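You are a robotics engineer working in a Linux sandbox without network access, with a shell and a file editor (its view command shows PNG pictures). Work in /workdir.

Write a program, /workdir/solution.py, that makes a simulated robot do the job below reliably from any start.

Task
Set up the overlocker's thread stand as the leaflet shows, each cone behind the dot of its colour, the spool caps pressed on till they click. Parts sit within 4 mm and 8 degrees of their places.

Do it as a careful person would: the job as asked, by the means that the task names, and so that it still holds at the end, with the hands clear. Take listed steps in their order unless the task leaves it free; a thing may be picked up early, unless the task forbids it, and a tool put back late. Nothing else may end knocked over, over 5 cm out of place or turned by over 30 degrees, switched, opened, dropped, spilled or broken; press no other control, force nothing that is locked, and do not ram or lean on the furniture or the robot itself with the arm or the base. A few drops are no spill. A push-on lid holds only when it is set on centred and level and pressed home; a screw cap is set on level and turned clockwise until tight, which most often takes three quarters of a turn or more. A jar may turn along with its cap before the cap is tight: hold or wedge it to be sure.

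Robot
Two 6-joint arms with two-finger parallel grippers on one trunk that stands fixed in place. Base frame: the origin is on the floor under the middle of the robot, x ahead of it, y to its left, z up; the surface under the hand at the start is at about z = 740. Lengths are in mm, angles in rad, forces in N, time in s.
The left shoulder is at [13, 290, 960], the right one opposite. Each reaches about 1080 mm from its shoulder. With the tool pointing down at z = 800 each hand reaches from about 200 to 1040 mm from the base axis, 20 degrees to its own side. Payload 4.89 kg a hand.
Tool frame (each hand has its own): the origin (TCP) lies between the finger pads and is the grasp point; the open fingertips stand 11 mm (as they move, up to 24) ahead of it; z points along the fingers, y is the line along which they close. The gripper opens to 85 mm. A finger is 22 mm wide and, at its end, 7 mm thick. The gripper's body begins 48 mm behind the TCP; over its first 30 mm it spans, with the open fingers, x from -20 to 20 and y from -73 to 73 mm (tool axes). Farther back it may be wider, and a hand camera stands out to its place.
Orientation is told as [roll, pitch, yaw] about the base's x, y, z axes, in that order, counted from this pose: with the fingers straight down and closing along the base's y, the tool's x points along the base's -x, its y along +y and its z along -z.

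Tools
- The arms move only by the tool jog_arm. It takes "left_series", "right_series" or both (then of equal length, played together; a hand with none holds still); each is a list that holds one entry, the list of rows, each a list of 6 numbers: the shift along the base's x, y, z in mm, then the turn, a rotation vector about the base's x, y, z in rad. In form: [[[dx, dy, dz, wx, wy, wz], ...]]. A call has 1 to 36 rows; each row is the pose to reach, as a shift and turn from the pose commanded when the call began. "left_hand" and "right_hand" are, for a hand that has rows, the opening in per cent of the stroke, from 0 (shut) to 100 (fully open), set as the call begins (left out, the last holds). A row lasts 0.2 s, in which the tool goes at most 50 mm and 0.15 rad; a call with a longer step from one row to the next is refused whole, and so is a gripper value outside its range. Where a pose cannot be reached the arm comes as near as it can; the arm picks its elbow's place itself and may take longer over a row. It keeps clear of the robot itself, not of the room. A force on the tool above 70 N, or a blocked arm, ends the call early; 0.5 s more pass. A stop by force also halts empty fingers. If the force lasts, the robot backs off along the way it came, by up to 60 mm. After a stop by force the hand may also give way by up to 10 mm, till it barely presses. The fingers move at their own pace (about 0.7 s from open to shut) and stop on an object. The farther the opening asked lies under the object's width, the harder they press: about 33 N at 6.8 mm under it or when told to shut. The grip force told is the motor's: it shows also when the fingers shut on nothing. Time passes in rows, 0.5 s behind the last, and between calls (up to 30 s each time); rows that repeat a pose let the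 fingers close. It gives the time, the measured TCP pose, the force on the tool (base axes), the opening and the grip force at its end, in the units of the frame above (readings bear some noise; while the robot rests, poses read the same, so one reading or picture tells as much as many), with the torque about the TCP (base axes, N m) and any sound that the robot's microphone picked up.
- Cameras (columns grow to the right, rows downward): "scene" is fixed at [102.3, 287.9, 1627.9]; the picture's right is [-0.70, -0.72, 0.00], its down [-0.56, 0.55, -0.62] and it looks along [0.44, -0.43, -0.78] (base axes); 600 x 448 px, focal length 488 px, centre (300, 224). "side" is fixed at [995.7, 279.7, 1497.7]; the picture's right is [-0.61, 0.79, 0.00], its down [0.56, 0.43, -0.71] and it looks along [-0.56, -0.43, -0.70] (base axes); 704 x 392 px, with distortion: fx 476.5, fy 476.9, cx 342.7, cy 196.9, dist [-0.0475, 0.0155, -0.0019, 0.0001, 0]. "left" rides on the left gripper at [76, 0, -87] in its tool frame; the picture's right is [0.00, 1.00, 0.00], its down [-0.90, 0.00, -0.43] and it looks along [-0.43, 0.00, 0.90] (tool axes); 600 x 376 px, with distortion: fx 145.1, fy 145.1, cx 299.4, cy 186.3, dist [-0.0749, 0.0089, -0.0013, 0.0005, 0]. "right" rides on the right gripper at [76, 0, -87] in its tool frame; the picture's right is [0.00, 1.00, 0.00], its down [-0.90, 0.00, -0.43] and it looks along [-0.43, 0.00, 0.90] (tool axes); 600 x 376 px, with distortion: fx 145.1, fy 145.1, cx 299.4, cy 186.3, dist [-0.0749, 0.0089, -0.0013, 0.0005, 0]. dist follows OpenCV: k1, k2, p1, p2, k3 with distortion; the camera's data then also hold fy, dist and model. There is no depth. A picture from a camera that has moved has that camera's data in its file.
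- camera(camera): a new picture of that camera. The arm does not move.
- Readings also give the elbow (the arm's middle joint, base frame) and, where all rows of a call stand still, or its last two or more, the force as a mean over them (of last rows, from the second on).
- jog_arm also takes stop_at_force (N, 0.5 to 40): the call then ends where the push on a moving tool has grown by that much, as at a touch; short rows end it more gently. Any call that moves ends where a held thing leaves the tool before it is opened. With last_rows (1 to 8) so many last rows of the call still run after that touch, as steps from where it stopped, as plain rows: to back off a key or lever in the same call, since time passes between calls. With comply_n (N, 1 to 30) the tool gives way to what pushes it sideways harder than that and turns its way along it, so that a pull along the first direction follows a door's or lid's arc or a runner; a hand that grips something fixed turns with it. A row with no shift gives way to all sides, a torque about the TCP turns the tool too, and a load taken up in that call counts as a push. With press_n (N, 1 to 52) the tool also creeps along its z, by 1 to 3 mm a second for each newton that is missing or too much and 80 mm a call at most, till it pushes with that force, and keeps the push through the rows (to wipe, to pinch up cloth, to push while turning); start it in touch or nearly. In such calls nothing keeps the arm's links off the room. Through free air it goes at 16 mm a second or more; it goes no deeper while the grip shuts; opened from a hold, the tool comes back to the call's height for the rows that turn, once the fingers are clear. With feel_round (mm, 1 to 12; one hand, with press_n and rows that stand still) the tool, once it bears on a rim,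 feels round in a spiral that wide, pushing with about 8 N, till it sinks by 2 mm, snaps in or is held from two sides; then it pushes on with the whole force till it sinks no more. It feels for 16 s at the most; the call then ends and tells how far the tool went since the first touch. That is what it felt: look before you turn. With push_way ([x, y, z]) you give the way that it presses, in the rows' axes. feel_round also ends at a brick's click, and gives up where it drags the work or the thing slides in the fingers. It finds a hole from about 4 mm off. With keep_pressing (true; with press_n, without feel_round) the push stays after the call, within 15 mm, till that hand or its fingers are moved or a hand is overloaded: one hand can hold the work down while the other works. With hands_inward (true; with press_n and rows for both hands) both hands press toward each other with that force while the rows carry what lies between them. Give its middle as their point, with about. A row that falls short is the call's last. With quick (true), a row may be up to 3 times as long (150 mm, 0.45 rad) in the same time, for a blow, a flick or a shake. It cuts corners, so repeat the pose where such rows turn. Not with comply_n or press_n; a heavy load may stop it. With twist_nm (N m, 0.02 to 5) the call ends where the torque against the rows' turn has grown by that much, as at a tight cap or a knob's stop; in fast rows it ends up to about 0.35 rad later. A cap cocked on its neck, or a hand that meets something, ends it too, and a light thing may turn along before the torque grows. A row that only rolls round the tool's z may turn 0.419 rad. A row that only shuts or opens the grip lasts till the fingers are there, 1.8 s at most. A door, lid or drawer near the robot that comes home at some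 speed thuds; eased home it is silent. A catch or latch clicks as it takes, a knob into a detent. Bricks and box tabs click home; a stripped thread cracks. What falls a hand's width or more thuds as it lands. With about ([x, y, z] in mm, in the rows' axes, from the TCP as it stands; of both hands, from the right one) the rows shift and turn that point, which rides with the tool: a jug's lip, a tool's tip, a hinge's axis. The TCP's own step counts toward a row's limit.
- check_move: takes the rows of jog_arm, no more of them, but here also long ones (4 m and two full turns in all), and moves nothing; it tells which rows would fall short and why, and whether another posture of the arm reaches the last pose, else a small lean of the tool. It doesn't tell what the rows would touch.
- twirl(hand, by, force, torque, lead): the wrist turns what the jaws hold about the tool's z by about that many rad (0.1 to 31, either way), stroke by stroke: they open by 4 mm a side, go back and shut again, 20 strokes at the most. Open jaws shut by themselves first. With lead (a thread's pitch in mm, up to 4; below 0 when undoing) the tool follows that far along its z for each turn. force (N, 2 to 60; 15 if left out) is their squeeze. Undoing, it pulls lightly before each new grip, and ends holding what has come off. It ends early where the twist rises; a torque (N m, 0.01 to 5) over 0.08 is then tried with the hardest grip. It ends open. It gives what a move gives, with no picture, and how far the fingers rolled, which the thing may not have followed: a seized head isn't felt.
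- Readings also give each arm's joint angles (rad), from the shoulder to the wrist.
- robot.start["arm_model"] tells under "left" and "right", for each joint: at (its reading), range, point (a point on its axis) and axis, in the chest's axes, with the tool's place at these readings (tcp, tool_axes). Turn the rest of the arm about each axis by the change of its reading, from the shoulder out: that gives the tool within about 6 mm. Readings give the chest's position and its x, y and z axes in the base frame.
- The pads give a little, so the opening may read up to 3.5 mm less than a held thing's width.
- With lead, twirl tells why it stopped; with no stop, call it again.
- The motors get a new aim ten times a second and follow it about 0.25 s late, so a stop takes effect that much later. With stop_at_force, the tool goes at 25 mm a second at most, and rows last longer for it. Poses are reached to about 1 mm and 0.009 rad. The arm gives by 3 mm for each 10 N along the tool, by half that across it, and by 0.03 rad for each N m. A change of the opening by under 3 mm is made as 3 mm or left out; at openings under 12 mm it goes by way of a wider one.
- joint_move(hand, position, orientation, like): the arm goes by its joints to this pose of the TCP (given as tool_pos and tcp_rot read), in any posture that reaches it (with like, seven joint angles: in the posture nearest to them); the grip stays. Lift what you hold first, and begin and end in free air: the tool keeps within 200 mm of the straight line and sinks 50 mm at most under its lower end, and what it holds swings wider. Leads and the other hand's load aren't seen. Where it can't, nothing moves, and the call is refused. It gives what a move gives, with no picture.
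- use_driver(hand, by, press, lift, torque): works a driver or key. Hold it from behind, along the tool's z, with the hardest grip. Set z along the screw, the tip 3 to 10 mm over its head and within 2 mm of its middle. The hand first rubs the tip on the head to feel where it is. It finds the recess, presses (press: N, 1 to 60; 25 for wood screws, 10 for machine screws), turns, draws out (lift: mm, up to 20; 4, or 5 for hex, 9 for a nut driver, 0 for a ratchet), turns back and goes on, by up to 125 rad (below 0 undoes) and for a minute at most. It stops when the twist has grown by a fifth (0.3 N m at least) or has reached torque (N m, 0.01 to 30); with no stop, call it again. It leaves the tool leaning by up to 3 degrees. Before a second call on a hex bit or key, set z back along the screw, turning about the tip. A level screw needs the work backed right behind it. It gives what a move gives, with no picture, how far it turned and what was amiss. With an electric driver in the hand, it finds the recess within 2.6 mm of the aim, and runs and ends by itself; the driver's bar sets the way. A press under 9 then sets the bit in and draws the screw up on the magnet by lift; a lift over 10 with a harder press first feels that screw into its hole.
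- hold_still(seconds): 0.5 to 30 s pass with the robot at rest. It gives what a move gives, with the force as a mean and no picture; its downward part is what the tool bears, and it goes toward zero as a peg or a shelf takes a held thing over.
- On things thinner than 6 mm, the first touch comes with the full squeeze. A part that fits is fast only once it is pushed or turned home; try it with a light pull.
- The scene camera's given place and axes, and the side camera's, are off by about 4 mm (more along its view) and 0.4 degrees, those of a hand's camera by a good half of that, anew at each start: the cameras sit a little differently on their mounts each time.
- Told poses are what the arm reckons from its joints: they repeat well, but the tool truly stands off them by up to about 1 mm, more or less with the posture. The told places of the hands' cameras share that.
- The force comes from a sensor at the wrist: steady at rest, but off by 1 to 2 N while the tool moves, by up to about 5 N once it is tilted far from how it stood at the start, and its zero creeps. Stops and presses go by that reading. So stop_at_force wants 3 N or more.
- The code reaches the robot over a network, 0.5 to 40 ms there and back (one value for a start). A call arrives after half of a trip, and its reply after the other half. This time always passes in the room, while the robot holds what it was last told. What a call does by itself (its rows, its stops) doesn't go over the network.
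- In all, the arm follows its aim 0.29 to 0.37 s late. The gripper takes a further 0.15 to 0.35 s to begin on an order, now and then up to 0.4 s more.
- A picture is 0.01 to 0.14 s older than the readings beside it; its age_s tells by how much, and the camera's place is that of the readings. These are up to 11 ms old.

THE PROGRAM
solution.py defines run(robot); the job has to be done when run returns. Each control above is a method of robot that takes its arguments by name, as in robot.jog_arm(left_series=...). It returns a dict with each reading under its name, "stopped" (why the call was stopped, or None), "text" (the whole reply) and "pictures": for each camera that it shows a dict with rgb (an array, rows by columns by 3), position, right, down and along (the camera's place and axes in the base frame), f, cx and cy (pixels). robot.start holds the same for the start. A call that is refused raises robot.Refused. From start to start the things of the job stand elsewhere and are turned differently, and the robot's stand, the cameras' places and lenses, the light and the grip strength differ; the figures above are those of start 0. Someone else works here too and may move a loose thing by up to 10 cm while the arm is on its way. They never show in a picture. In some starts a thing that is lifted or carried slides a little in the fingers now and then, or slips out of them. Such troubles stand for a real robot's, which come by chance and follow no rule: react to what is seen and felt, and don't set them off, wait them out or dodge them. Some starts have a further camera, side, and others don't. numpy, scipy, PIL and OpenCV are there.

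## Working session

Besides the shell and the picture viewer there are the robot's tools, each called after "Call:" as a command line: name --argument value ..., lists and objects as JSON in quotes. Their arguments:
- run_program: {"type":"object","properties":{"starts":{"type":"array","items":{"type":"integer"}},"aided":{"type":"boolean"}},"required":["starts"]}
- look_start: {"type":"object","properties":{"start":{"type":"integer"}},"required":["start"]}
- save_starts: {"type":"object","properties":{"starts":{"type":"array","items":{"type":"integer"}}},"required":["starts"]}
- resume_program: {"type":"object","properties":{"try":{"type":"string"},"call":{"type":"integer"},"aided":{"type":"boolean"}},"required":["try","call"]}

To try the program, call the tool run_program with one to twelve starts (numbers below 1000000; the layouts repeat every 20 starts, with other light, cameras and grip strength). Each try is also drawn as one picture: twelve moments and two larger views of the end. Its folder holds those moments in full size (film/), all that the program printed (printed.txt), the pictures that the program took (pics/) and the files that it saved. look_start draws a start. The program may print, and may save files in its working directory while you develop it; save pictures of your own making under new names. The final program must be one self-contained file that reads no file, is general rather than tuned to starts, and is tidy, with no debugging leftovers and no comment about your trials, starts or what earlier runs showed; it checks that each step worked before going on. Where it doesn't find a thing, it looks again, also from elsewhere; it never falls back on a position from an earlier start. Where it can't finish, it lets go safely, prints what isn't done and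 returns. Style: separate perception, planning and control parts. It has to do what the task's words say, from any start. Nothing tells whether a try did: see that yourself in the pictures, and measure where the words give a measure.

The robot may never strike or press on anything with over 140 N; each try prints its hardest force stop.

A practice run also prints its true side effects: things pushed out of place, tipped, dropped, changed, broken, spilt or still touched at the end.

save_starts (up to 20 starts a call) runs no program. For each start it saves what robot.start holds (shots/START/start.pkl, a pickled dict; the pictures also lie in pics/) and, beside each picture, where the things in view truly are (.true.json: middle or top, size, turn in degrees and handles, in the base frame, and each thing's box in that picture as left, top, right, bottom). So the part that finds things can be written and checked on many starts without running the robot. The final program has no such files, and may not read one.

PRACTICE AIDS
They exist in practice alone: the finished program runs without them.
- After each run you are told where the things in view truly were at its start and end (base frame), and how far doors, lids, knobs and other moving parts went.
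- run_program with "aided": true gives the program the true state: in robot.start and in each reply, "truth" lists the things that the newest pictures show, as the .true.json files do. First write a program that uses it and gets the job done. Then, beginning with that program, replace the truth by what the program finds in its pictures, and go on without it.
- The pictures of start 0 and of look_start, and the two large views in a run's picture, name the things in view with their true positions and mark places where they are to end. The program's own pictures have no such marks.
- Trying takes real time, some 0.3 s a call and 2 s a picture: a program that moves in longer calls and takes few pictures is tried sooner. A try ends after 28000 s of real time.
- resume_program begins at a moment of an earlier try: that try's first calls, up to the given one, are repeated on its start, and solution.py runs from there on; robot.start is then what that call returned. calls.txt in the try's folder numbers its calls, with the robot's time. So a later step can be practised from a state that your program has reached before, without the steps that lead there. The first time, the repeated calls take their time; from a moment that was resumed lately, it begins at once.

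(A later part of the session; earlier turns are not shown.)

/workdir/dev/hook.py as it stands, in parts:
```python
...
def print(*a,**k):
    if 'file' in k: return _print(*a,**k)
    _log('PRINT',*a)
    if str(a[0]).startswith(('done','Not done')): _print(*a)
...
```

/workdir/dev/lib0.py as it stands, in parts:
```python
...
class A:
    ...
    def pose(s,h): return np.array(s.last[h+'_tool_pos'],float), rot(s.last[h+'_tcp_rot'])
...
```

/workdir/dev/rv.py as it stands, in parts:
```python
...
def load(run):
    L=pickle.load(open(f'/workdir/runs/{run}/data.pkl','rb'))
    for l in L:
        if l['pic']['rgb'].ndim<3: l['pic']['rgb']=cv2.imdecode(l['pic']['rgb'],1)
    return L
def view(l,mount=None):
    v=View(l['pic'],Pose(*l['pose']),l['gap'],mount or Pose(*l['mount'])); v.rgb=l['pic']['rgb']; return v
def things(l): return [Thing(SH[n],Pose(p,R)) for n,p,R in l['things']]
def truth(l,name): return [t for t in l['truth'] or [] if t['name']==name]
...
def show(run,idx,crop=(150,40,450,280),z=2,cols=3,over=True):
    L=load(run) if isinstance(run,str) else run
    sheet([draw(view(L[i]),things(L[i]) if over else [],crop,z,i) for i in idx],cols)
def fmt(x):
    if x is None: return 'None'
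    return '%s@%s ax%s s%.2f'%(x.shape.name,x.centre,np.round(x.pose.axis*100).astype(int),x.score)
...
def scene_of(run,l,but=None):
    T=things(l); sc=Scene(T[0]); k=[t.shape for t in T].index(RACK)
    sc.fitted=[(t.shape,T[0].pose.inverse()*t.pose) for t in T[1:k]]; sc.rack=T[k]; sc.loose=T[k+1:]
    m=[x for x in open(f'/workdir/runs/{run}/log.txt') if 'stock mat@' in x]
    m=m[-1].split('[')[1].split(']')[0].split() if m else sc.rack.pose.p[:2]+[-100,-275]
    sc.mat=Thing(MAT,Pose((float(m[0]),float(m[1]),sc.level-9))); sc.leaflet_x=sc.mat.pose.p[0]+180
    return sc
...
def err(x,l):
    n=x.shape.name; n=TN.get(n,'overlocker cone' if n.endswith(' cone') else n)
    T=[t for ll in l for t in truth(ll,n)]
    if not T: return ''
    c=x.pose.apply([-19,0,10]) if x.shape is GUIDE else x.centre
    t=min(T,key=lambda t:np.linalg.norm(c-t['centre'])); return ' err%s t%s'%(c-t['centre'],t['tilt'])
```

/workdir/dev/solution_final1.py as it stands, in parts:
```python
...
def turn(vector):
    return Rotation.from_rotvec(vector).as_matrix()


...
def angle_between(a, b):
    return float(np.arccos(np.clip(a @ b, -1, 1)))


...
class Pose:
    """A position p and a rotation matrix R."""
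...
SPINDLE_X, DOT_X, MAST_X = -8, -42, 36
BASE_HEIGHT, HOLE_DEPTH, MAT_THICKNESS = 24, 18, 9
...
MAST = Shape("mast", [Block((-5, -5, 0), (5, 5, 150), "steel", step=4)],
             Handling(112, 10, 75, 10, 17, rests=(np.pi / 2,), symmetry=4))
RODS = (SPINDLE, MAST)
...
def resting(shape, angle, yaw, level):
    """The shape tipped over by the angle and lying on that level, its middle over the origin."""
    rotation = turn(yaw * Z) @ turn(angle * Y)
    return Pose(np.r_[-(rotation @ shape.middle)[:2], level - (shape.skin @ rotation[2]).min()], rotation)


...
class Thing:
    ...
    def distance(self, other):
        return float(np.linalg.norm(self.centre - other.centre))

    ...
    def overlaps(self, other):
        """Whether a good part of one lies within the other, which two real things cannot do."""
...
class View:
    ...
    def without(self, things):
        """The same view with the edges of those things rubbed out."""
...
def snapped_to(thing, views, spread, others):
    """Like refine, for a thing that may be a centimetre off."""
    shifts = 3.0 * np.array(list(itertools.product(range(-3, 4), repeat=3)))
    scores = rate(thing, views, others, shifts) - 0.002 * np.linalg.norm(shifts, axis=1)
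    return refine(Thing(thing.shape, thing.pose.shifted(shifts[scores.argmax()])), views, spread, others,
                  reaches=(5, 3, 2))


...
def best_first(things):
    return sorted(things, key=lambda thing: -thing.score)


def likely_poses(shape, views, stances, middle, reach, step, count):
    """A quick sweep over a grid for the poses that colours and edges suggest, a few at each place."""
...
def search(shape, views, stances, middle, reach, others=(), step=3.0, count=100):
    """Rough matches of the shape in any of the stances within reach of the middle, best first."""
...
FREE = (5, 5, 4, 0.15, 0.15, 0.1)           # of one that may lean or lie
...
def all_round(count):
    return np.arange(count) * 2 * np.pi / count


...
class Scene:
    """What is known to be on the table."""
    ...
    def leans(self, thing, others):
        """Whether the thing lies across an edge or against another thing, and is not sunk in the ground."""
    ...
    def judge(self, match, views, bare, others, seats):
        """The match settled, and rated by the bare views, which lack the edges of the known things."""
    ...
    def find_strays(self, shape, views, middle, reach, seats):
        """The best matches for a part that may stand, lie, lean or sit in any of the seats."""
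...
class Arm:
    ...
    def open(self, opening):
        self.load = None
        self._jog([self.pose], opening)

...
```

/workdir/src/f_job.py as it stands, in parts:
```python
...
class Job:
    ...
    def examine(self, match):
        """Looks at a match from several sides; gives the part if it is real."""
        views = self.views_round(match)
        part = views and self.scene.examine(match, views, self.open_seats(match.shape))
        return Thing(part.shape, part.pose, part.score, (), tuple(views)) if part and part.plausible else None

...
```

```bash
cd /workdir; cat dev/ed.py; cat dev/res.sh; cat dev/lg.sh; cat src/e_control.py
```

```text
def sub(f,a,b,n=1):
    f='/workdir/src/'+f.removesuffix('.py')+'.py' if '/' not in f else f
    s=open(f).read(); assert s.count(a)>=1,(f,a); assert n==0 or s.count(a)==n,(f,a,s.count(a)); open(f,'w').write(s.replace(a,b))
def between(f,a,b,new):
    """replace from the start of a up to (not including) b"""
    f='/workdir/src/'+f.removesuffix('.py')+'.py' if '/' not in f else f
    s=open(f).read(); assert s.count(a)==1,(f,a,s.count(a)); i=s.index(a); j=s.index(b,i+1) if b else len(s); open(f,'w').write(s[:i]+new+s[j:])
#!/bin/bash
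# res.sh run t0 [missing python list] [forget list]
cd /workdir; ./build.sh dev; echo "RUN,T0,MISSING,FORGET='$1',$2,${3:-[]},${4:-[]}" >> solution.py; cat dev/resume.py >> solution.py
grep " $2 s" runs/$1/calls.txt
#!/bin/bash
# lg.sh run t0 t1 [width] : condensed log
awk -v a=$2 -v b=$3 '$1>=a && $1<=b' /workdir/runs/$1/log.txt | grep -v "   pic\|jog.*\] gap [0-9.]* $\|changed by as much\|follow_base True\|attempt .*True\|^[0-9.]* locate\|^[0-9.]* pick \[\|slide_home\|  ! " | sed 's/ cpu[0-9.]*//; s/  */ /g; s/\[ /[/g; s/ mm along the base//; s/, \[View[^]]*\], [0-9.]*//' | cut -c1-${4:-230}


# ======================================================================================
# Control
# ======================================================================================

MOST_ROWS = 36      # in one call


class Mishap(Exception):
    """Something did not go as planned."""


class OutOfReach(Mishap):
    """The arm cannot get there."""


class DeadEnd(Mishap):
    """No picture shows the part, or there is no way to take hold of it or to fit it."""


class Dropped(Mishap):
    """The part has left the fingers."""

    def __init__(self, shape):
        super().__init__(f"the {shape.name} slipped out of the fingers")
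        self.shape = shape


class Arm:
    """One arm with its gripper and camera."""

    def __init__(self, robot, name):
        self.robot, self.name = robot, name
        self.side = 1 if name == "left" else -1
        root = np.add(robot.start["arm_model"][name]["point"][0], robot.start["chest position"])
        self.workspace = Workspace(root, self.side)
        self.mount = Pose()
        self.load = None    # the held part, with its pose in the tool frame
        self.width = 0      # of the held part
        self.snapped = False
        self._note(robot.start)

    def _note(self, reply):
        self.snapped |= "snap" in reply.get("text", "")
        if self.name + "_tool_pos" in reply:
            rotation = Rotation.from_euler("xyz", reply[self.name + "_tcp_rot"]).as_matrix()
            self.pose = Pose(reply[self.name + "_tool_pos"], rotation @ DOWN)
            self.gap = float(reply[self.name + "_finger_gap"])
            self.force = np.array(reply[self.name + "_wrist_force"], float)
        if self.load and (self.gap < self.width - 4 or "left the tool" in (reply.get("stopped") or "")):
            shape, self.load = self.load.shape, None
            raise Dropped(shape)

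    def _series(self, poses):
        rows = [[*map(float, pose.p - self.pose.p), *map(float, self.pose.turn_to(pose))] for pose in poses]
        return {self.name + "_series": [rows]}

    def _jog(self, poses, opening=None, **options):
        if opening is not None:
            options[self.name + "_hand"] = float(np.clip(opening / 0.85, 0, 100))
        try:
            reply = self.robot.jog_arm(**self._series(poses), **options)
        except self.robot.Refused as refusal:
            raise Mishap(f"a move was refused: {refusal}") from refusal
        self._note(reply)
        return reply["stopped"]

    def held(self):
        """The held part as it stands in the room."""
        return self.load and Thing(self.load.shape, self.pose * self.load.pose)

    def body(self, opening=None):
        """Points on the hand and on its load, in the tool frame."""
        skins = [hand_skin(round(gap)) for gap in (self.gap, opening) if gap is not None]
        return np.concatenate(skins + ([self.load.bulk()] if self.load else []))

    def look(self):
        reply = self.robot.camera(camera=self.name)
        self._note(reply)
        return View(reply["pictures"][self.name], self.pose, self.gap, self.mount)

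    def reaches(self, pose, rise=0):
        """Whether the arm gets to the pose, to that much above it and a little to either side."""
        aside = 6 * unit((pose.p - self.workspace.root) * [1, 1, 0])
        above = pose.shifted(rise * Z)
        poses = self.workspace.between(self.pose, above, 300, 0.8)[1:]
        first = len(poses)
        poses += [above.shifted(aside), above.shifted(-aside), pose.shifted(-aside), pose.shifted(aside)]
        try:
            text = self.robot.check_move(**self._series(poses))["text"]
        except self.robot.Refused:
            return False
        short_rows = re.findall(r"\d+", text.split("(")[0])
        return all(int(row) < first for row in short_rows) and "no clear" not in text

    def _rows(self, path, step):
        """The path from where the arm is, cut into steps that it can make."""
        rows = []
        for start, end in zip([self.pose, *path], path):
            count = max(np.linalg.norm(end.p - start.p) / step, np.linalg.norm(start.turn_to(end)) / 0.14)
            rows += [start.toward(end, share) for share in np.linspace(0, 1, int(count) + 2)[1:]]
        return rows

    def move(self, path, opening=None, step=30):
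        """Goes through the poses in free air."""
        end, rest = path[-1], [*path, path[-1]]
        for _ in range(8):
            rows = self._rows(rest, step)
            stopped, rest = self._jog(rows[:MOST_ROWS], opening), rows[MOST_ROWS:]
            if stopped:
                raise Mishap(f"the {self.name} arm was stopped: {stopped}")
            if not rest:
                break
        if np.linalg.norm(self.pose.p - end.p) > 4:
            self._jog([self.pose.toward(end, share) for share in (0.3, 0.6, 1, 1)])
        if np.linalg.norm(self.pose.p - end.p) > 8:
            raise Mishap(f"the {self.name} arm fell short")

    def rise(self, height, step=30):
        self.move([self.pose.shifted(height * Z)], step=step)

    def aim(self, pose, point=np.zeros(3), tolerance=0.5):
        """Brings a point of the tool frame exactly to where it is in that pose.

        The joints ignore very short moves, so each correction takes a run-up.
        """
        run_up = 8 * turn(self.workspace.bearing(pose) * Z) @ [0.6, 0.8, 0.4]
        for _ in range(3):
            miss = pose.apply(point) - self.pose.apply(point)
            if np.linalg.norm(miss[:2]) < tolerance and abs(miss[2]) < 3:
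                return
            self.move([pose.shifted(run_up), pose.shifted(run_up), pose])

    def feel(self, shift, force, step=5.0):
        """Goes straight by the shift till the push has grown by the force; tells whether it did."""
        shares = np.linspace(0, 1, min(MOST_ROWS, int(np.linalg.norm(shift) / step) + 1) + 1)[1:]
        poses = [self.pose.shifted(share * shift) for share in shares]
        return self._jog(poses, stop_at_force=force) is not None

    def lower(self, distance, force, step=5.0):
        return self.feel(-distance * Z, force, step)

    def open(self, opening):
        self.load = None
        self._jog([self.pose], opening)

    def shut(self):
        self._jog([self.pose], 0)
        return self.gap
```

```bash
cd /workdir; grep -n "mast" runs/059_start917/log.txt | tail -40; cat runs/059_start917/printed.txt | tail -30
```

```text
813:1124.3   ! attempt the fingers met something over the mast
814:1124.3 PRINT mast at +0 mm along the base: the fingers met something over the mast
817:1127.3 locate [mast] -> mast@[854.2 -85.8 746. ] ax[28 96  0] s0.30 (err [147.2   2.2 -78. ] tilt 48) cpu0.0
820:1130.9 measure [mast@[854.2 -85.8 746. ] ax[28 96  0] s0.30 (err [147.2   2.2 -78. ] tilt 48), [View], 4] -> False cpu0.0
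821:1130.9   ! attempt the mast is no longer there
822:1130.9 PRINT mast at +0 mm along the base: the mast is no longer there
833:1145.7 find_strays  -> [mast@[ 705.1 -101.1  778.5] ax[50 87  0] s0.38 (err [ -1.9 -13.1 -45.5] tilt 48), mast@[ 685.1 -127.4  848.5] ax[  0   0 100] s0.25 (err [-21.9 -39.4  24.5] tilt 48)] cpu7.7
840:1167.7 examine  -> mast@[ 706.6 -102.6  778.5] ax[48 88  0] s0.26 (err [ -0.4 -14.6 -45.5] tilt 48) cpu0.9
849:1181.2 find_strays  -> [mast@[ 842.6 -734.9  745.7] ax[100   0   0] s0.17 (err [ 135.6 -646.9  -78.3] tilt 48)] cpu10.2
859:1208.9 find_strays  -> [mast@[451.9 176.7 745.9] ax[ -4 100   0] s0.24 (err [-255.1  264.7  -78.1] tilt 48), mast@[843.2 591.9 793.1] ax[ 26  76 -59] s0.15 (err [136.2 679.9 -30.9] tilt 48)] cpu9.0
867:1238.5 examine  -> mast@[ 684.1 -127.4  848. ] ax[  0   0 100] s0.00 (err [-22.9 -39.4  24. ] tilt 48) cpu0.5
875:1260.2 examine  -> mast@[449.5 179.1 745.9] ax[  0 100   0] s0.07 (err [-257.5  267.1  -78.1] tilt 48) cpu0.5
889:1289.2 find_strays  -> [mast@[854.8 -83.2 745.9] ax[   0 -100    0] s0.23 (err [147.8   4.8 -78.1] tilt 48)] cpu9.2
915:1363.0 examine  -> mast@[856.5 -82.1 745.9] ax[  -2 -100    0] s0.04 (err [149.5   5.9 -78.1] tilt 48) cpu0.6
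916:1363.0   ! locate no mast was found
917:1363.0   ! attempt no mast was found
918:1363.0 PRINT mast at +0 mm along the base: no mast was found
929:1377.4 find_strays  -> [mast@[ 856.4 -143.   745.9] ax[-47 -88   0] s0.26 (err [149.4 -55.  -78.1] tilt 48), mast@[852.1 -89.2 798.6] ax[ 12 -87 -49] s0.21 (err [145.1  -1.2 -25.4] tilt 48)] cpu8.4
956:1455.7 examine  -> mast@[ 860.  -140.2  745.8] ax[-50 -87   0] s0.06 (err [153.  -52.2 -78.2] tilt 48) cpu0.6
963:1472.0 examine  -> mast@[851.1 -88.2 795.2] ax[ 15 -81 -57] s-0.23 (err [144.1  -0.2 -28.8] tilt 48) cpu0.4
964:1472.0   ! locate no mast was found
965:1472.0   ! attempt no mast was found
966:1472.0 PRINT mast at +0 mm along the base: no mast was found
996:1534.2 find_strays  -> [mast@[452.6  63.4 745.9] ax[ -4 100   0] s0.28 (err [-254.4  151.4  -78.1] tilt 48)] cpu8.8
1003:1559.6 examine  -> mast@[449.6  64.5 746. ] ax[  0 100   0] s0.10 (err [-257.4  152.5  -78. ] tilt 48) cpu0.6
1004:1559.6   ! locate no mast was found
1005:1559.6   ! attempt no mast was found
1006:1559.6 PRINT mast at +0 mm along the base: no mast was found
1017:1574.1 find_strays  -> [mast@[590.9 -42.8 824.6] ax[  0   0 100] s0.21 (err [-116.1   45.2    0.6] tilt 48)] cpu8.6
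1043:1645.0 examine  -> mast@[589.8 -42.9 824.5] ax[  0   0 100] s0.00 (err [-117.2   45.1    0.5] tilt 48) cpu0.7
1044:1645.0   ! locate no mast was found
1045:1645.0   ! attempt no mast was found
1046:1645.0 PRINT mast at +0 mm along the base: no mast was found
1077:1707.2   ! locate no mast was found
1078:1707.2   ! attempt no mast was found
1079:1707.2 PRINT mast at +0 mm along the base: no mast was found
1110:1775.7   ! locate no mast was found
1111:1775.7   ! attempt no mast was found
1112:1775.7 PRINT mast at +0 mm along the base: no mast was found
1116:1792.5 PRINT Not done: mast at +0 mm along the base
Not done: mast at +0 mm along the base
Not done: thread guide at +0 mm along the base
done 16/18 clock 1792 cpu 441 calls 931 pics 256 taps {}
```

```bash
cd /workdir; cp -r src dev/src_before_steep; cat > tmp/t917.py <<'EOF'
exec(open('/workdir/dev/rv.py').read())
run='059_start917'
L=load(run)
old=Scene.postures
def new(self,shape):
    st=old(self,shape)
    if shape in RODS:
        st+= [resting(shape, np.pi/2+slope, yaw, self.level) for slope in (-0.8,-1.0) for yaw in all_round(72)]
        st+= [resting(shape, np.pi/2-slope, yaw, self.level+BASE_HEIGHT) for slope in (0.4,0.6,0.8,1.0) for yaw in all_round(72)]
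    return st
for name,fn in (('old',old),('new',new)):
    Scene.postures=fn
    for idx in ([149,150,151],[159,160,161],[169,170,171]):
        l=L[idx[-1]]; sc=scene_of(run,l); sc.loose=[t for t in sc.loose if t.shape is not MAST]
        V=[view(L[i]) for i in idx]
        t=time.process_time()
        F=sc.find_strays(MAST,V,(700,-100),(170,220),[])
        print(name,idx,'%.1f'%(time.process_time()-t),[fmt(x)+err(x,[L[i] for i in idx]) for x in F])
EOF
python tmp/t917.py; grep -n "def resting" -A12 src/*.py; grep -n "def search" -A45 src/b_view.py
```

```text
old [149, 150, 151] 8.9 ['mast@[708.3 -81.4 848.4] ax[  0   0 100] s0.36 err[ 1.3  6.6 24.4] t48', 'mast@[854.7 -63.4 745.4] ax[  6 100   0] s0.29 err[147.7  24.6 -78.6] t48', 'mast@[700.3 -97.1 848.3] ax[  0   0 100] s0.24 err[-6.7 -9.1 24.3] t48']
old [159, 160, 161] 8.8 ['mast@[853.7 -63.3 745.6] ax[  5 100   0] s0.28 err[146.7  24.7 -78.4] t48', 'mast@[861.  -31.1 745.6] ax[44 90  0] s0.26 err[154.   56.9 -78.4] t48']
old [169, 170, 171] 8.3 ['mast@[ 700.6 -108.5  778.7] ax[50 86  0] s0.38 err[ -6.4 -20.5 -45.3] t48', 'mast@[ 687.3 -125.7  848.7] ax[  0   0 100] s0.35 err[-19.7 -37.7  24.7] t48']
new [149, 150, 151] 9.3 ['mast@[708.3 -81.4 848.4] ax[  0   0 100] s0.36 err[ 1.3  6.6 24.4] t48', 'mast@[854.7 -63.4 745.4] ax[  6 100   0] s0.29 err[147.7  24.6 -78.6] t48', 'mast@[700.3 -97.1 848.3] ax[  0   0 100] s0.24 err[-6.7 -9.1 24.3] t48']
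new [159, 160, 161] 8.9 ['mast@[575.1  42.2 815.4] ax[ 28 -47  84] s0.29 err[-131.9  130.2   -8.6] t48', 'mast@[853.7 -63.3 745.6] ax[  5 100   0] s0.28 err[146.7  24.7 -78.4] t48', 'mast@[861.  -31.1 745.6] ax[44 90  0] s0.26 err[154.   56.9 -78.4] t48']
new [169, 170, 171] 8.9 ['mast@[ 700.6 -108.5  778.7] ax[50 86  0] s0.38 err[ -6.4 -20.5 -45.3] t48', 'mast@[ 687.6 -125.1  848.7] ax[  0   0 100] s0.30 err[-19.4 -37.1  24.7] t48', 'mast@[ 688.9 -114.7  830. ] ax[41 65 64] s0.18 err[-18.1 -26.7   6. ] t48']
src/a_geometry.py:386:def resting(shape, angle, yaw, level):
src/a_geometry.py-387-    """The shape tipped over by the angle and lying on that level, its middle over the origin."""
src/a_geometry.py-388-    rotation = turn(yaw * Z) @ turn(angle * Y)
src/a_geometry.py-389-    return Pose(np.r_[-(rotation @ shape.middle)[:2], level - (shape.skin @ rotation[2]).min()], rotation)
421:def search(shape, views, stances, middle, reach, others=(), step=3.0, count=100):
422-    """Rough matches of the shape in any of the stances within reach of the middle, best first."""
423-    shifts = np.array(list(itertools.product(*[step * np.arange(-2, 2.1, 2 / 3)] * 2, [0])))
424-    found = []
425-    for pose in likely_poses(shape, views, stances, middle, reach, step, count):
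426-        thing = Thing(shape, pose)
427-        if not any(thing.overlaps(other) for other in others):
428-            scores = rate(thing, views, others, shifts)
429-            found.append(Thing(shape, pose.shifted(shifts[scores.argmax()]), scores.max()))
430-    return best_first(found)
```

```bash
cd /workdir; sed -n 255,430p src/b_view.py; cat > tmp/t917b.py <<'EOF'
exec(open('/workdir/dev/rv.py').read())
run='059_start917'
L=load(run)
for i in (149,150,151,152,153,154): print(i,truth(L[i],'square mast'))
show(L,[149,150,151,152,153,154],crop=(150,40,450,300),z=2,cols=3,over=False)
EOF
python tmp/t917b.py
```

```text
        doubled = np.c_[normals[:, 0] ** 2 - normals[:, 1] ** 2, 2 * normals.prod(1)]
        pixels = view.project(shifts[:, None] + points)
        edges.append((sample(view.direction, pixels) * doubled).sum(2))
        weight += (0.4 + 0.6 * sample(view.kept, pixels)).sum(1)
        points, materials = view.faces(thing, others)
        for name in set(materials):
            pixels = view.project(shifts[:, None] + points[materials == name])
            colours.setdefault(name, []).append(sample(view.maps[name], pixels))
    edges = np.hstack(edges)
    if edges.shape[1] < 15 or not colours:
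        return np.zeros(len(shifts))
    shares = [(np.hstack(hits).sum(1) + 0.5) / (np.hstack(hits).shape[1] + 1) for hits in colours.values()]
    return edges.sum(1).clip(0) / weight * np.prod(shares, axis=0) ** (0.5 / len(shares))


def robust_step(slopes, misses, weights, state, spread, scale=2.0):
    """The least-squares change of the state that edge misses ask for; those beyond the scale count less.

    The state is the deviation from what was expected, the spread that expectation's sigma.
    """
    step = np.zeros(len(state))
    for _ in range(5):
        trust = weights / (1 + ((misses - slopes @ step) / scale) ** 2) ** 2
        stiffness = slopes.T @ (trust[:, None] * slopes) + np.diag(spread ** -2.0)
        step = np.linalg.solve(stiffness, slopes.T @ (trust * misses) - state / spread ** 2)
        scale = max(0.7, 0.6 * scale)
    return step


def nudged(pose, change, pivot, axes):
    """The pose shifted and turned about the pivot by six numbers that count along the axes."""
    rotation = turn(axes @ change[3:])
    return Pose(pivot + rotation @ (pose.p - pivot) + axes @ change[:3], rotation @ pose.R)


def lever_slopes(slopes, points, pivot, axes):
    return np.c_[slopes @ axes, np.cross(points - pivot, slopes) @ axes]


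def refine(thing, views, spread, others=(), axes=np.eye(3), pivot=None, reaches=(4, 3, 2, 1.5, 1.5)):
    """The thing with its edges laid on the pictures' edges.

    The spread tells how freely it may shift along the axes and turn about them.
    """
    pivot = thing.centre if pivot is None else pivot
    state, fitted = np.zeros(6), thing
    for reach in reaches:
        rows = []
        for view in views:
            points, normals = view.outline(fitted, others)
            if len(points):
                slopes = lever_slopes(view.slopes(points, normals), points, pivot + axes @ state[:3], axes)
                rows.append((slopes, *view.match(points, normals, reach)))
        if not rows:
            break
        state += robust_step(*stacked(rows), state, np.array(spread, float))
        fitted = Thing(thing.shape, nudged(thing.pose, state, pivot, axes))
    return Thing(thing.shape, fitted.pose, float(rate(fitted, views, others)[0]))


def snapped_to(thing, views, spread, others):
    """Like refine, for a thing that may be a centimetre off."""
    shifts = 3.0 * np.array(list(itertools.product(range(-3, 4), repeat=3)))
    scores = rate(thing, views, others, shifts) - 0.002 * np.linalg.norm(shifts, axis=1)
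    return refine(Thing(thing.shape, thing.pose.shifted(shifts[scores.argmax()])), views, spread, others,
                  reaches=(5, 3, 2))


def jolted(thing, chance):
    """The thing turned at random, so that its surface moves by some millimetres."""
    squares = (thing.shape.skin - thing.shape.middle).var(0)
    angles = chance.normal(size=3) * 5 / np.sqrt(squares.sum() - squares)
    return Thing(thing.shape, nudged(thing.pose, np.r_[0, 0, 0, angles], thing.centre, thing.pose.R))


def sighted(thing, view):
    """The thing as that view alone shows it, up to some 25 mm from where it is thought to be."""
    shifts = np.array(list(itertools.product(*[np.arange(-24, 25, 2)] * 2, (-8, 0, 8))))
    leading = shifts[np.argsort(-rate(thing, [view], (), shifts))[:5]]
    return max((refine(Thing(thing.shape, thing.pose.shifted(shift)), [view], (5, 5, 5, 0.005, 0.005, 0.05))
                for shift in leading), key=lambda fit: fit.score)


def calibrate(base, views):
    """Fits the base and the camera's mount to views from several sides; gives both.

    The first rounds make the views agree on where each shows the base, the later ones go by its edges.
    """
    spread = np.array([10, 10, 10, 0.004, 0.004, 0.1, 2, 2, 2, 0.004, 0.004, 0.004])
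    sightings = [view.camera.inverse() * sighted(base, view).pose for view in views]
    state, fitted, mount = np.zeros(12), base, Pose()
    for reach in (0, 0, 3, 2, 1.5, 1.5, 1.5):
        rows = []
        for view, sighting in zip(views, sightings):
            view.camera = view.told * mount
            points, normals = view.outline(fitted, ())
            slopes = view.slopes(points, normals)
            shown = view.project((view.camera * sighting * fitted.pose.inverse()).apply(points))
            rough = ((shown - view.project(points)) * normals).sum(1), np.ones(len(points))
            rows.append((np.c_[lever_slopes(slopes, points, fitted.centre, np.eye(3)),
                               -lever_slopes(slopes, points, view.camera.p, view.camera.R)],
                         *(view.match(points, normals, reach) if reach else rough)))
        state += robust_step(*stacked(rows), state, spread, 2 if reach else 30)
        fitted = Thing(base.shape, nudged(base.pose, state[:6], base.centre, np.eye(3)))
        mount = Pose(state[6:9], turn(state[9:]))
    fitted.score = float(rate(fitted, views)[0])
    return fitted, mount


def probes_of(shape, stance):
    """Points of the shape that show from above in that stance, by the map they should show on."""
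    eye = stance.local(stance.apply(shape.middle) + [20, 30, 500])
    points, normals, materials = shape.patches
    upper = normals @ stance.R[2] > (-0.1 if shape in RODS and stance.axis[2] > 0.9 else 0.3)
    groups = {name: points[upper & (materials == name)] for name in set(materials[upper])}
    groups["edge"] = shape.edges(eye)[0]
    probes = {}
    for name, points in groups.items():
        trails = points[:, None] + np.arange(1, 40, 2.0)[:, None] * unit(eye - points)[:, None]
        points = points[~shape.contains(trails).any(1)]
        if len(points):
            probes[name] = stance.apply(points[::1 + len(points) // 30])
    return probes


def best_first(things):
    return sorted(things, key=lambda thing: -thing.score)


def likely_poses(shape, views, stances, middle, reach, step, count):
    """A quick sweep over a grid for the poses that colours and edges suggest, a few at each place."""
    border = int(2 * shape.radius / step) + 2
    columns, rows = (np.broadcast_to(reach, 2) / step).astype(int)
    xs = middle[0] + step * np.arange(-columns - border, columns + border + 1)
    ys = middle[1] + step * np.arange(-rows - border, rows + border + 1)

    @functools.lru_cache(maxsize=None)
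    def layer(name, height):
        points = np.stack(np.meshgrid(xs, ys, [height], indexing="ij"), -1)[:, :, 0]
        shown = sum(sample(np.dstack([view.maps[name] & view.clear, view.clear]), view.project(points))
                    for view in views)
        return (shown[..., 0] + 0.03) / (shown[..., 1] + 0.1)

    found = []
    for index, stance in enumerate(stances):
        promise = 1.0
        for name, points in probes_of(shape, stance).items():
            cells = np.round(points / step).astype(int) + [border, border, 0]
            promise = promise * sum(layer(name, k * step)[i:i + 2 * columns + 1, j:j + 2 * rows + 1]
                                    for i, j, k in cells) / len(cells)
        i, j = np.nonzero(promise >= cv2.dilate(promise, np.ones((7, 7))))
        peaks = np.c_[promise[i, j], np.full(len(i), index), xs[i + border], ys[j + border]]
        found.append(peaks[np.argsort(-peaks[:, 0])[:count]])
    found = np.concatenate(found)
    poses, taken = [], collections.Counter()
    for _, index, x, y in found[np.argsort(-found[:, 0], kind="stable")]:
        pose = stances[int(index)].shifted([x, y, 0])
        place = (*pose.apply(shape.middle)[:2] // 40, round(2 * pose.axis[2]))
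        taken[place] += 1
        if taken[place] <= 7:
            poses.append(pose)
            if len(poses) == count:
                break
    return poses


def search(shape, views, stances, middle, reach, others=(), step=3.0, count=100):
    """Rough matches of the shape in any of the stances within reach of the middle, best first."""
    shifts = np.array(list(itertools.product(*[step * np.arange(-2, 2.1, 2 / 3)] * 2, [0])))
    found = []
    for pose in likely_poses(shape, views, stances, middle, reach, step, count):
        thing = Thing(shape, pose)
        if not any(thing.overlaps(other) for other in others):
            scores = rate(thing, views, others, shifts)
            found.append(Thing(shape, pose.shifted(shifts[scores.argmax()]), scores.max()))
    return best_first(found)
149 [{'name': 'square mast', 'centre': [707.0, -88.0, 824.0], 'size': [10.0, 10.0, 150.0], 'yaw': 87.0, 'tilt': 48, 'foot_top_z': [769.0, 878.0]}]
150 [{'name': 'square mast', 'centre': [707.0, -88.0, 824.0], 'size': [10.0, 10.0, 150.0], 'yaw': 87.0, 'tilt': 48, 'foot_top_z': [769.0, 878.0]}]
151 [{'name': 'square mast', 'centre': [707.0, -88.0, 824.0], 'size': [10.0, 10.0, 150.0], 'yaw': 87.0, 'tilt': 48, 'foot_top_z': [769.0, 878.0]}]
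152 [{'name': 'square mast', 'centre': [707.0, -88.0, 824.0], 'size': [10.0, 10.0, 150.0], 'yaw': 87.0, 'tilt': 48, 'foot_top_z': [769.0, 878.0]}]
153 [{'name': 'square mast', 'centre': [707.0, -88.0, 824.0], 'size': [10.0, 10.0, 150.0], 'yaw': 87.0, 'tilt': 48, 'foot_top_z': [769.0, 878.0]}]
154 [{'name': 'square mast', 'centre': [707.0, -88.0, 824.0], 'size': [10.0, 10.0, 150.0], 'yaw': 87.0, 'tilt': 48, 'foot_top_z': [769.0, 878.0]}]
```

View /workdir/pics/a.png

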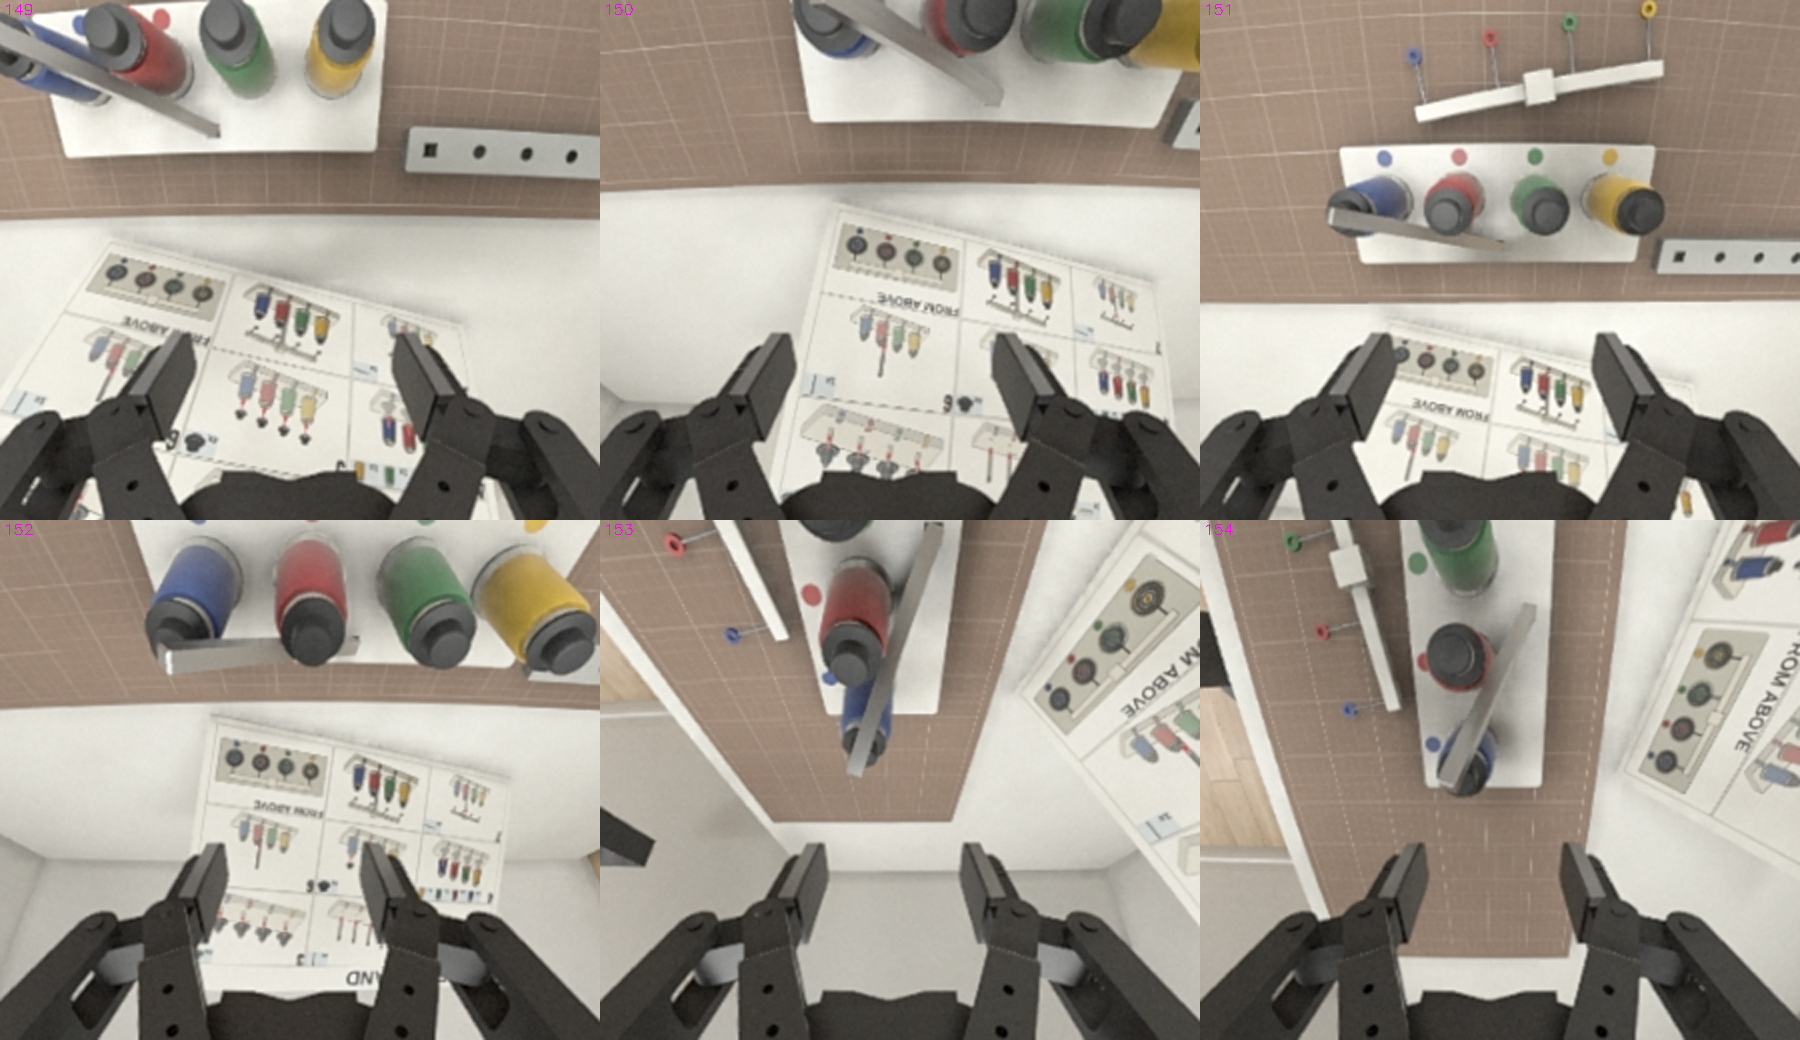

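```bash
cd /workdir; grep -n "def overlaps" -A14 src/*.py | head -30; cat > tmp/t917c.py <<'EOF'
exec(open('/workdir/dev/rv.py').read())
run='059_start917'
L=load(run)
idx=[149,150,151]
l=L[idx[-1]]; sc=scene_of(run,l); sc.loose=[t for t in sc.loose if t.shape is not MAST]
V=[view(L[i]) for i in idx]; others=sc.things()
bare=[v.without([sc.mat,*others]) for v in V]
print(sc.base.pose.p, sc.base.pose.yaw, (sc.base.pose*Pose((MAST_X,0,24))).p)
best=[]
for yaw in np.radians(np.arange(-130,-85,3)):
    R=turn(yaw*Z)@turn(np.radians(48)*Y)
    c=np.array([707,-88,824.])
    t=Thing(MAST,Pose(c-75*R[:,2],R))
    f=snapped_to(t,bare,FREE,others); best.append(f)
for f in best_first(best)[:3]: print(fmt(f), f.pose.p, [o.shape.name for o in others if f.overlaps(o)], sc.leans(f,others), fmt(sc.judge(f,V,bare,others,[])))
f=best_first(best)[0]
V2=[view(L[i]) for i in (152,153,154)]
print('examine',fmt(sc.examine(f,V2,[])))
st=[resting(MAST, np.pi/2-slope, yaw, sc.level+BASE_HEIGHT) for slope in (0.4,0.6,0.8,1.0) for yaw in all_round(72)]
P=likely_poses(MAST,bare,st,(700,-100),(170,220),3.0,320)
T=[Thing(MAST,p) for p in P]
for k,t in enumerate(T):
    if t.distance(f)<25 and angle_between(t.pose.axis,f.pose.axis)<0.3: print(k,fmt(t),[o.shape.name for o in others if t.overlaps(o)])
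EOF
python tmp/t917c.py
```

```text
src/b_view.py:71:    def overlaps(self, other):
src/b_view.py-72-        """Whether a good part of one lies within the other, which two real things cannot do."""
src/b_view.py-73-        if self.distance(other) > self.shape.radius + other.shape.radius:
src/b_view.py-74-            return False
src/b_view.py-75-        share = 0.25 if self.shape is other.shape else 0.5
src/b_view.py-76-        return any(a.shape.encloses(a.pose.local(b.pose.apply(b.shape.skin[::7]))).mean() > share
src/b_view.py-77-                   for a, b in ((self, other), (other, self)))
src/b_view.py-78-
src/b_view.py-79-
src/b_view.py-80-def white_of(rgb):
src/b_view.py-81-    """The colour of white things: the less reddish half of the picture's bright pixels."""
src/b_view.py-82-    pixels = rgb[::4, ::4].reshape(-1, 3) + 1
src/b_view.py-83-    sound = pixels[pixels.max(1) <= 250]
src/b_view.py-84-    if len(sound) < 0.8 * len(pixels):
src/b_view.py-85-        return burnt_white_of(rgb, sound)
[694.9 -40.8 749.4] 0.0003749924646677375 [730.8 -40.7 773.4]
mast@[707.4 -84.9 822.4] ax[-32 -64  70] s0.62 [731.7 -37.2 769.8] [] True mast@[707.4 -85.4 821.2] ax[-33 -65  68] s0.20
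mast@[706.5 -87.  823.2] ax[-34 -66  67] s0.59 [731.7 -37.4 772.9] [] True mast@[706.9 -87.3 823. ] ax[-34 -66  67] s0.60
mast@[707.2 -84.9 820.9] ax[-33 -66  68] s0.58 [732.2 -35.8 770.1] [] True mast@[707.2 -84.8 820.8] ax[-33 -66  68] s0.13
examine mast@[707.2 -87.3 824.1] ax[-34 -66  67] s0.58
162 mast@[703.  -94.  839.2] ax[-23 -49  84] s0.00 []
192 mast@[709.  -79.  830.7] ax[-29 -63  72] s0.00 []
202 mast@[ 697.  -106.   830.7] ax[-35 -60  72] s0.00 []
203 mast@[703.  -97.  839.2] ax[-27 -47  84] s0.00 []
223 mast@[712.  -73.  839.2] ax[-23 -49  84] s0.00 []
227 mast@[706.  -88.  839.2] ax[-18 -51  84] s0.00 []
230 mast@[715.  -70.  819.9] ax[-41 -71  56] s0.00 []
249 mast@[712.  -73.  819.9] ax[-35 -75  56] s0.00 []
254 mast@[700.  -94.  839.2] ax[-31 -44  84] s0.00 []
259 mast@[712.  -70.  839.2] ax[-18 -51  84] s0.00 []
263 mast@[712.  -76.  830.7] ax[-35 -60  72] s0.00 []
283 mast@[709.  -79.  830.7] ax[-24 -65  72] s0.00 []
293 mast@[715.  -70.  839.2] ax[-27 -47  84] s0.00 []
```

```bash
cd /workdir; grep -n "^MAT\|^CAP\|^MAST" -A3 src/a_geometry.py | head -40; python - <<'EOF'
import glob,re
rows=[]
for f in sorted(glob.glob('/workdir/runs/*/log.txt')):
    s=open(f).read()
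    m=re.findall(r'stock mat@\[([^\]]*)\]',s)
    if not m: continue
    my=float(m[-1].split()[1])
    for l in s.splitlines():
        if ' examine ' in l and '@[' in l:
            try:
                c=[float(x) for x in l.split('@[')[1].split(']')[0].split()]
                sc=float(re.search(r' s(-?[0-9.]+)',l).group(1))
            except Exception: continue
            if abs(c[1]-my)>400: rows.append((round(c[1]-my),sc,f.split('/')[-2],l.split('->')[1].split('@')[0]))
for r in sorted(rows): print(r)
EOF
```

```text
321:MAT = Shape("mat", [Block((-160, -400, 0), (160, 400, MAT_THICKNESS), "brown")], step=20)
322-RACK = Shape("rack", [Block((-18, -108, 0), (18, 108, 16), "metal"),
323-                      *[Mark((0, y, 16), 5.5) for y in RACK_HOLES]])
324-SPINDLE = Shape("spindle", [Lathe([     # the shaft's flanks mirror what it lies on, so it looks slim
--
333:CAP = Shape("spool cap", [Lathe([
334-    (6.3, 0, True, "dark"), (8.3, 0, False, "dark"), (11.6, 6.5, False, "dark"), (16, 6.5, True, None),
335-    (16, 9.5, False, "dark"), (9.5, 9.5, True, "dark"), (9.2, 22, False, "dark"), (0, 22, False, None),
336-    (0, 14, False, None), (5.2, 14, False, None)])],
--
338:MAST = Shape("mast", [Block((-5, -5, 0), (5, 5, 150), "steel", step=4)],
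339-             Handling(112, 10, 75, 10, 17, rests=(np.pi / 2,), symmetry=4))
340-RODS = (SPINDLE, MAST)
341-EYES, EYE_WIDTH = np.array([(SPINDLE_X - MAST_X, y, 4) for y in SLOTS]), 11
(-512, 0.23, '050_start614', ' thread guide')
(628, -0.22, '014_start26', ' mast')
(645, 0.0, '016_start207', ' mast')
(675, 0.04, '016_start207', ' mast')
```

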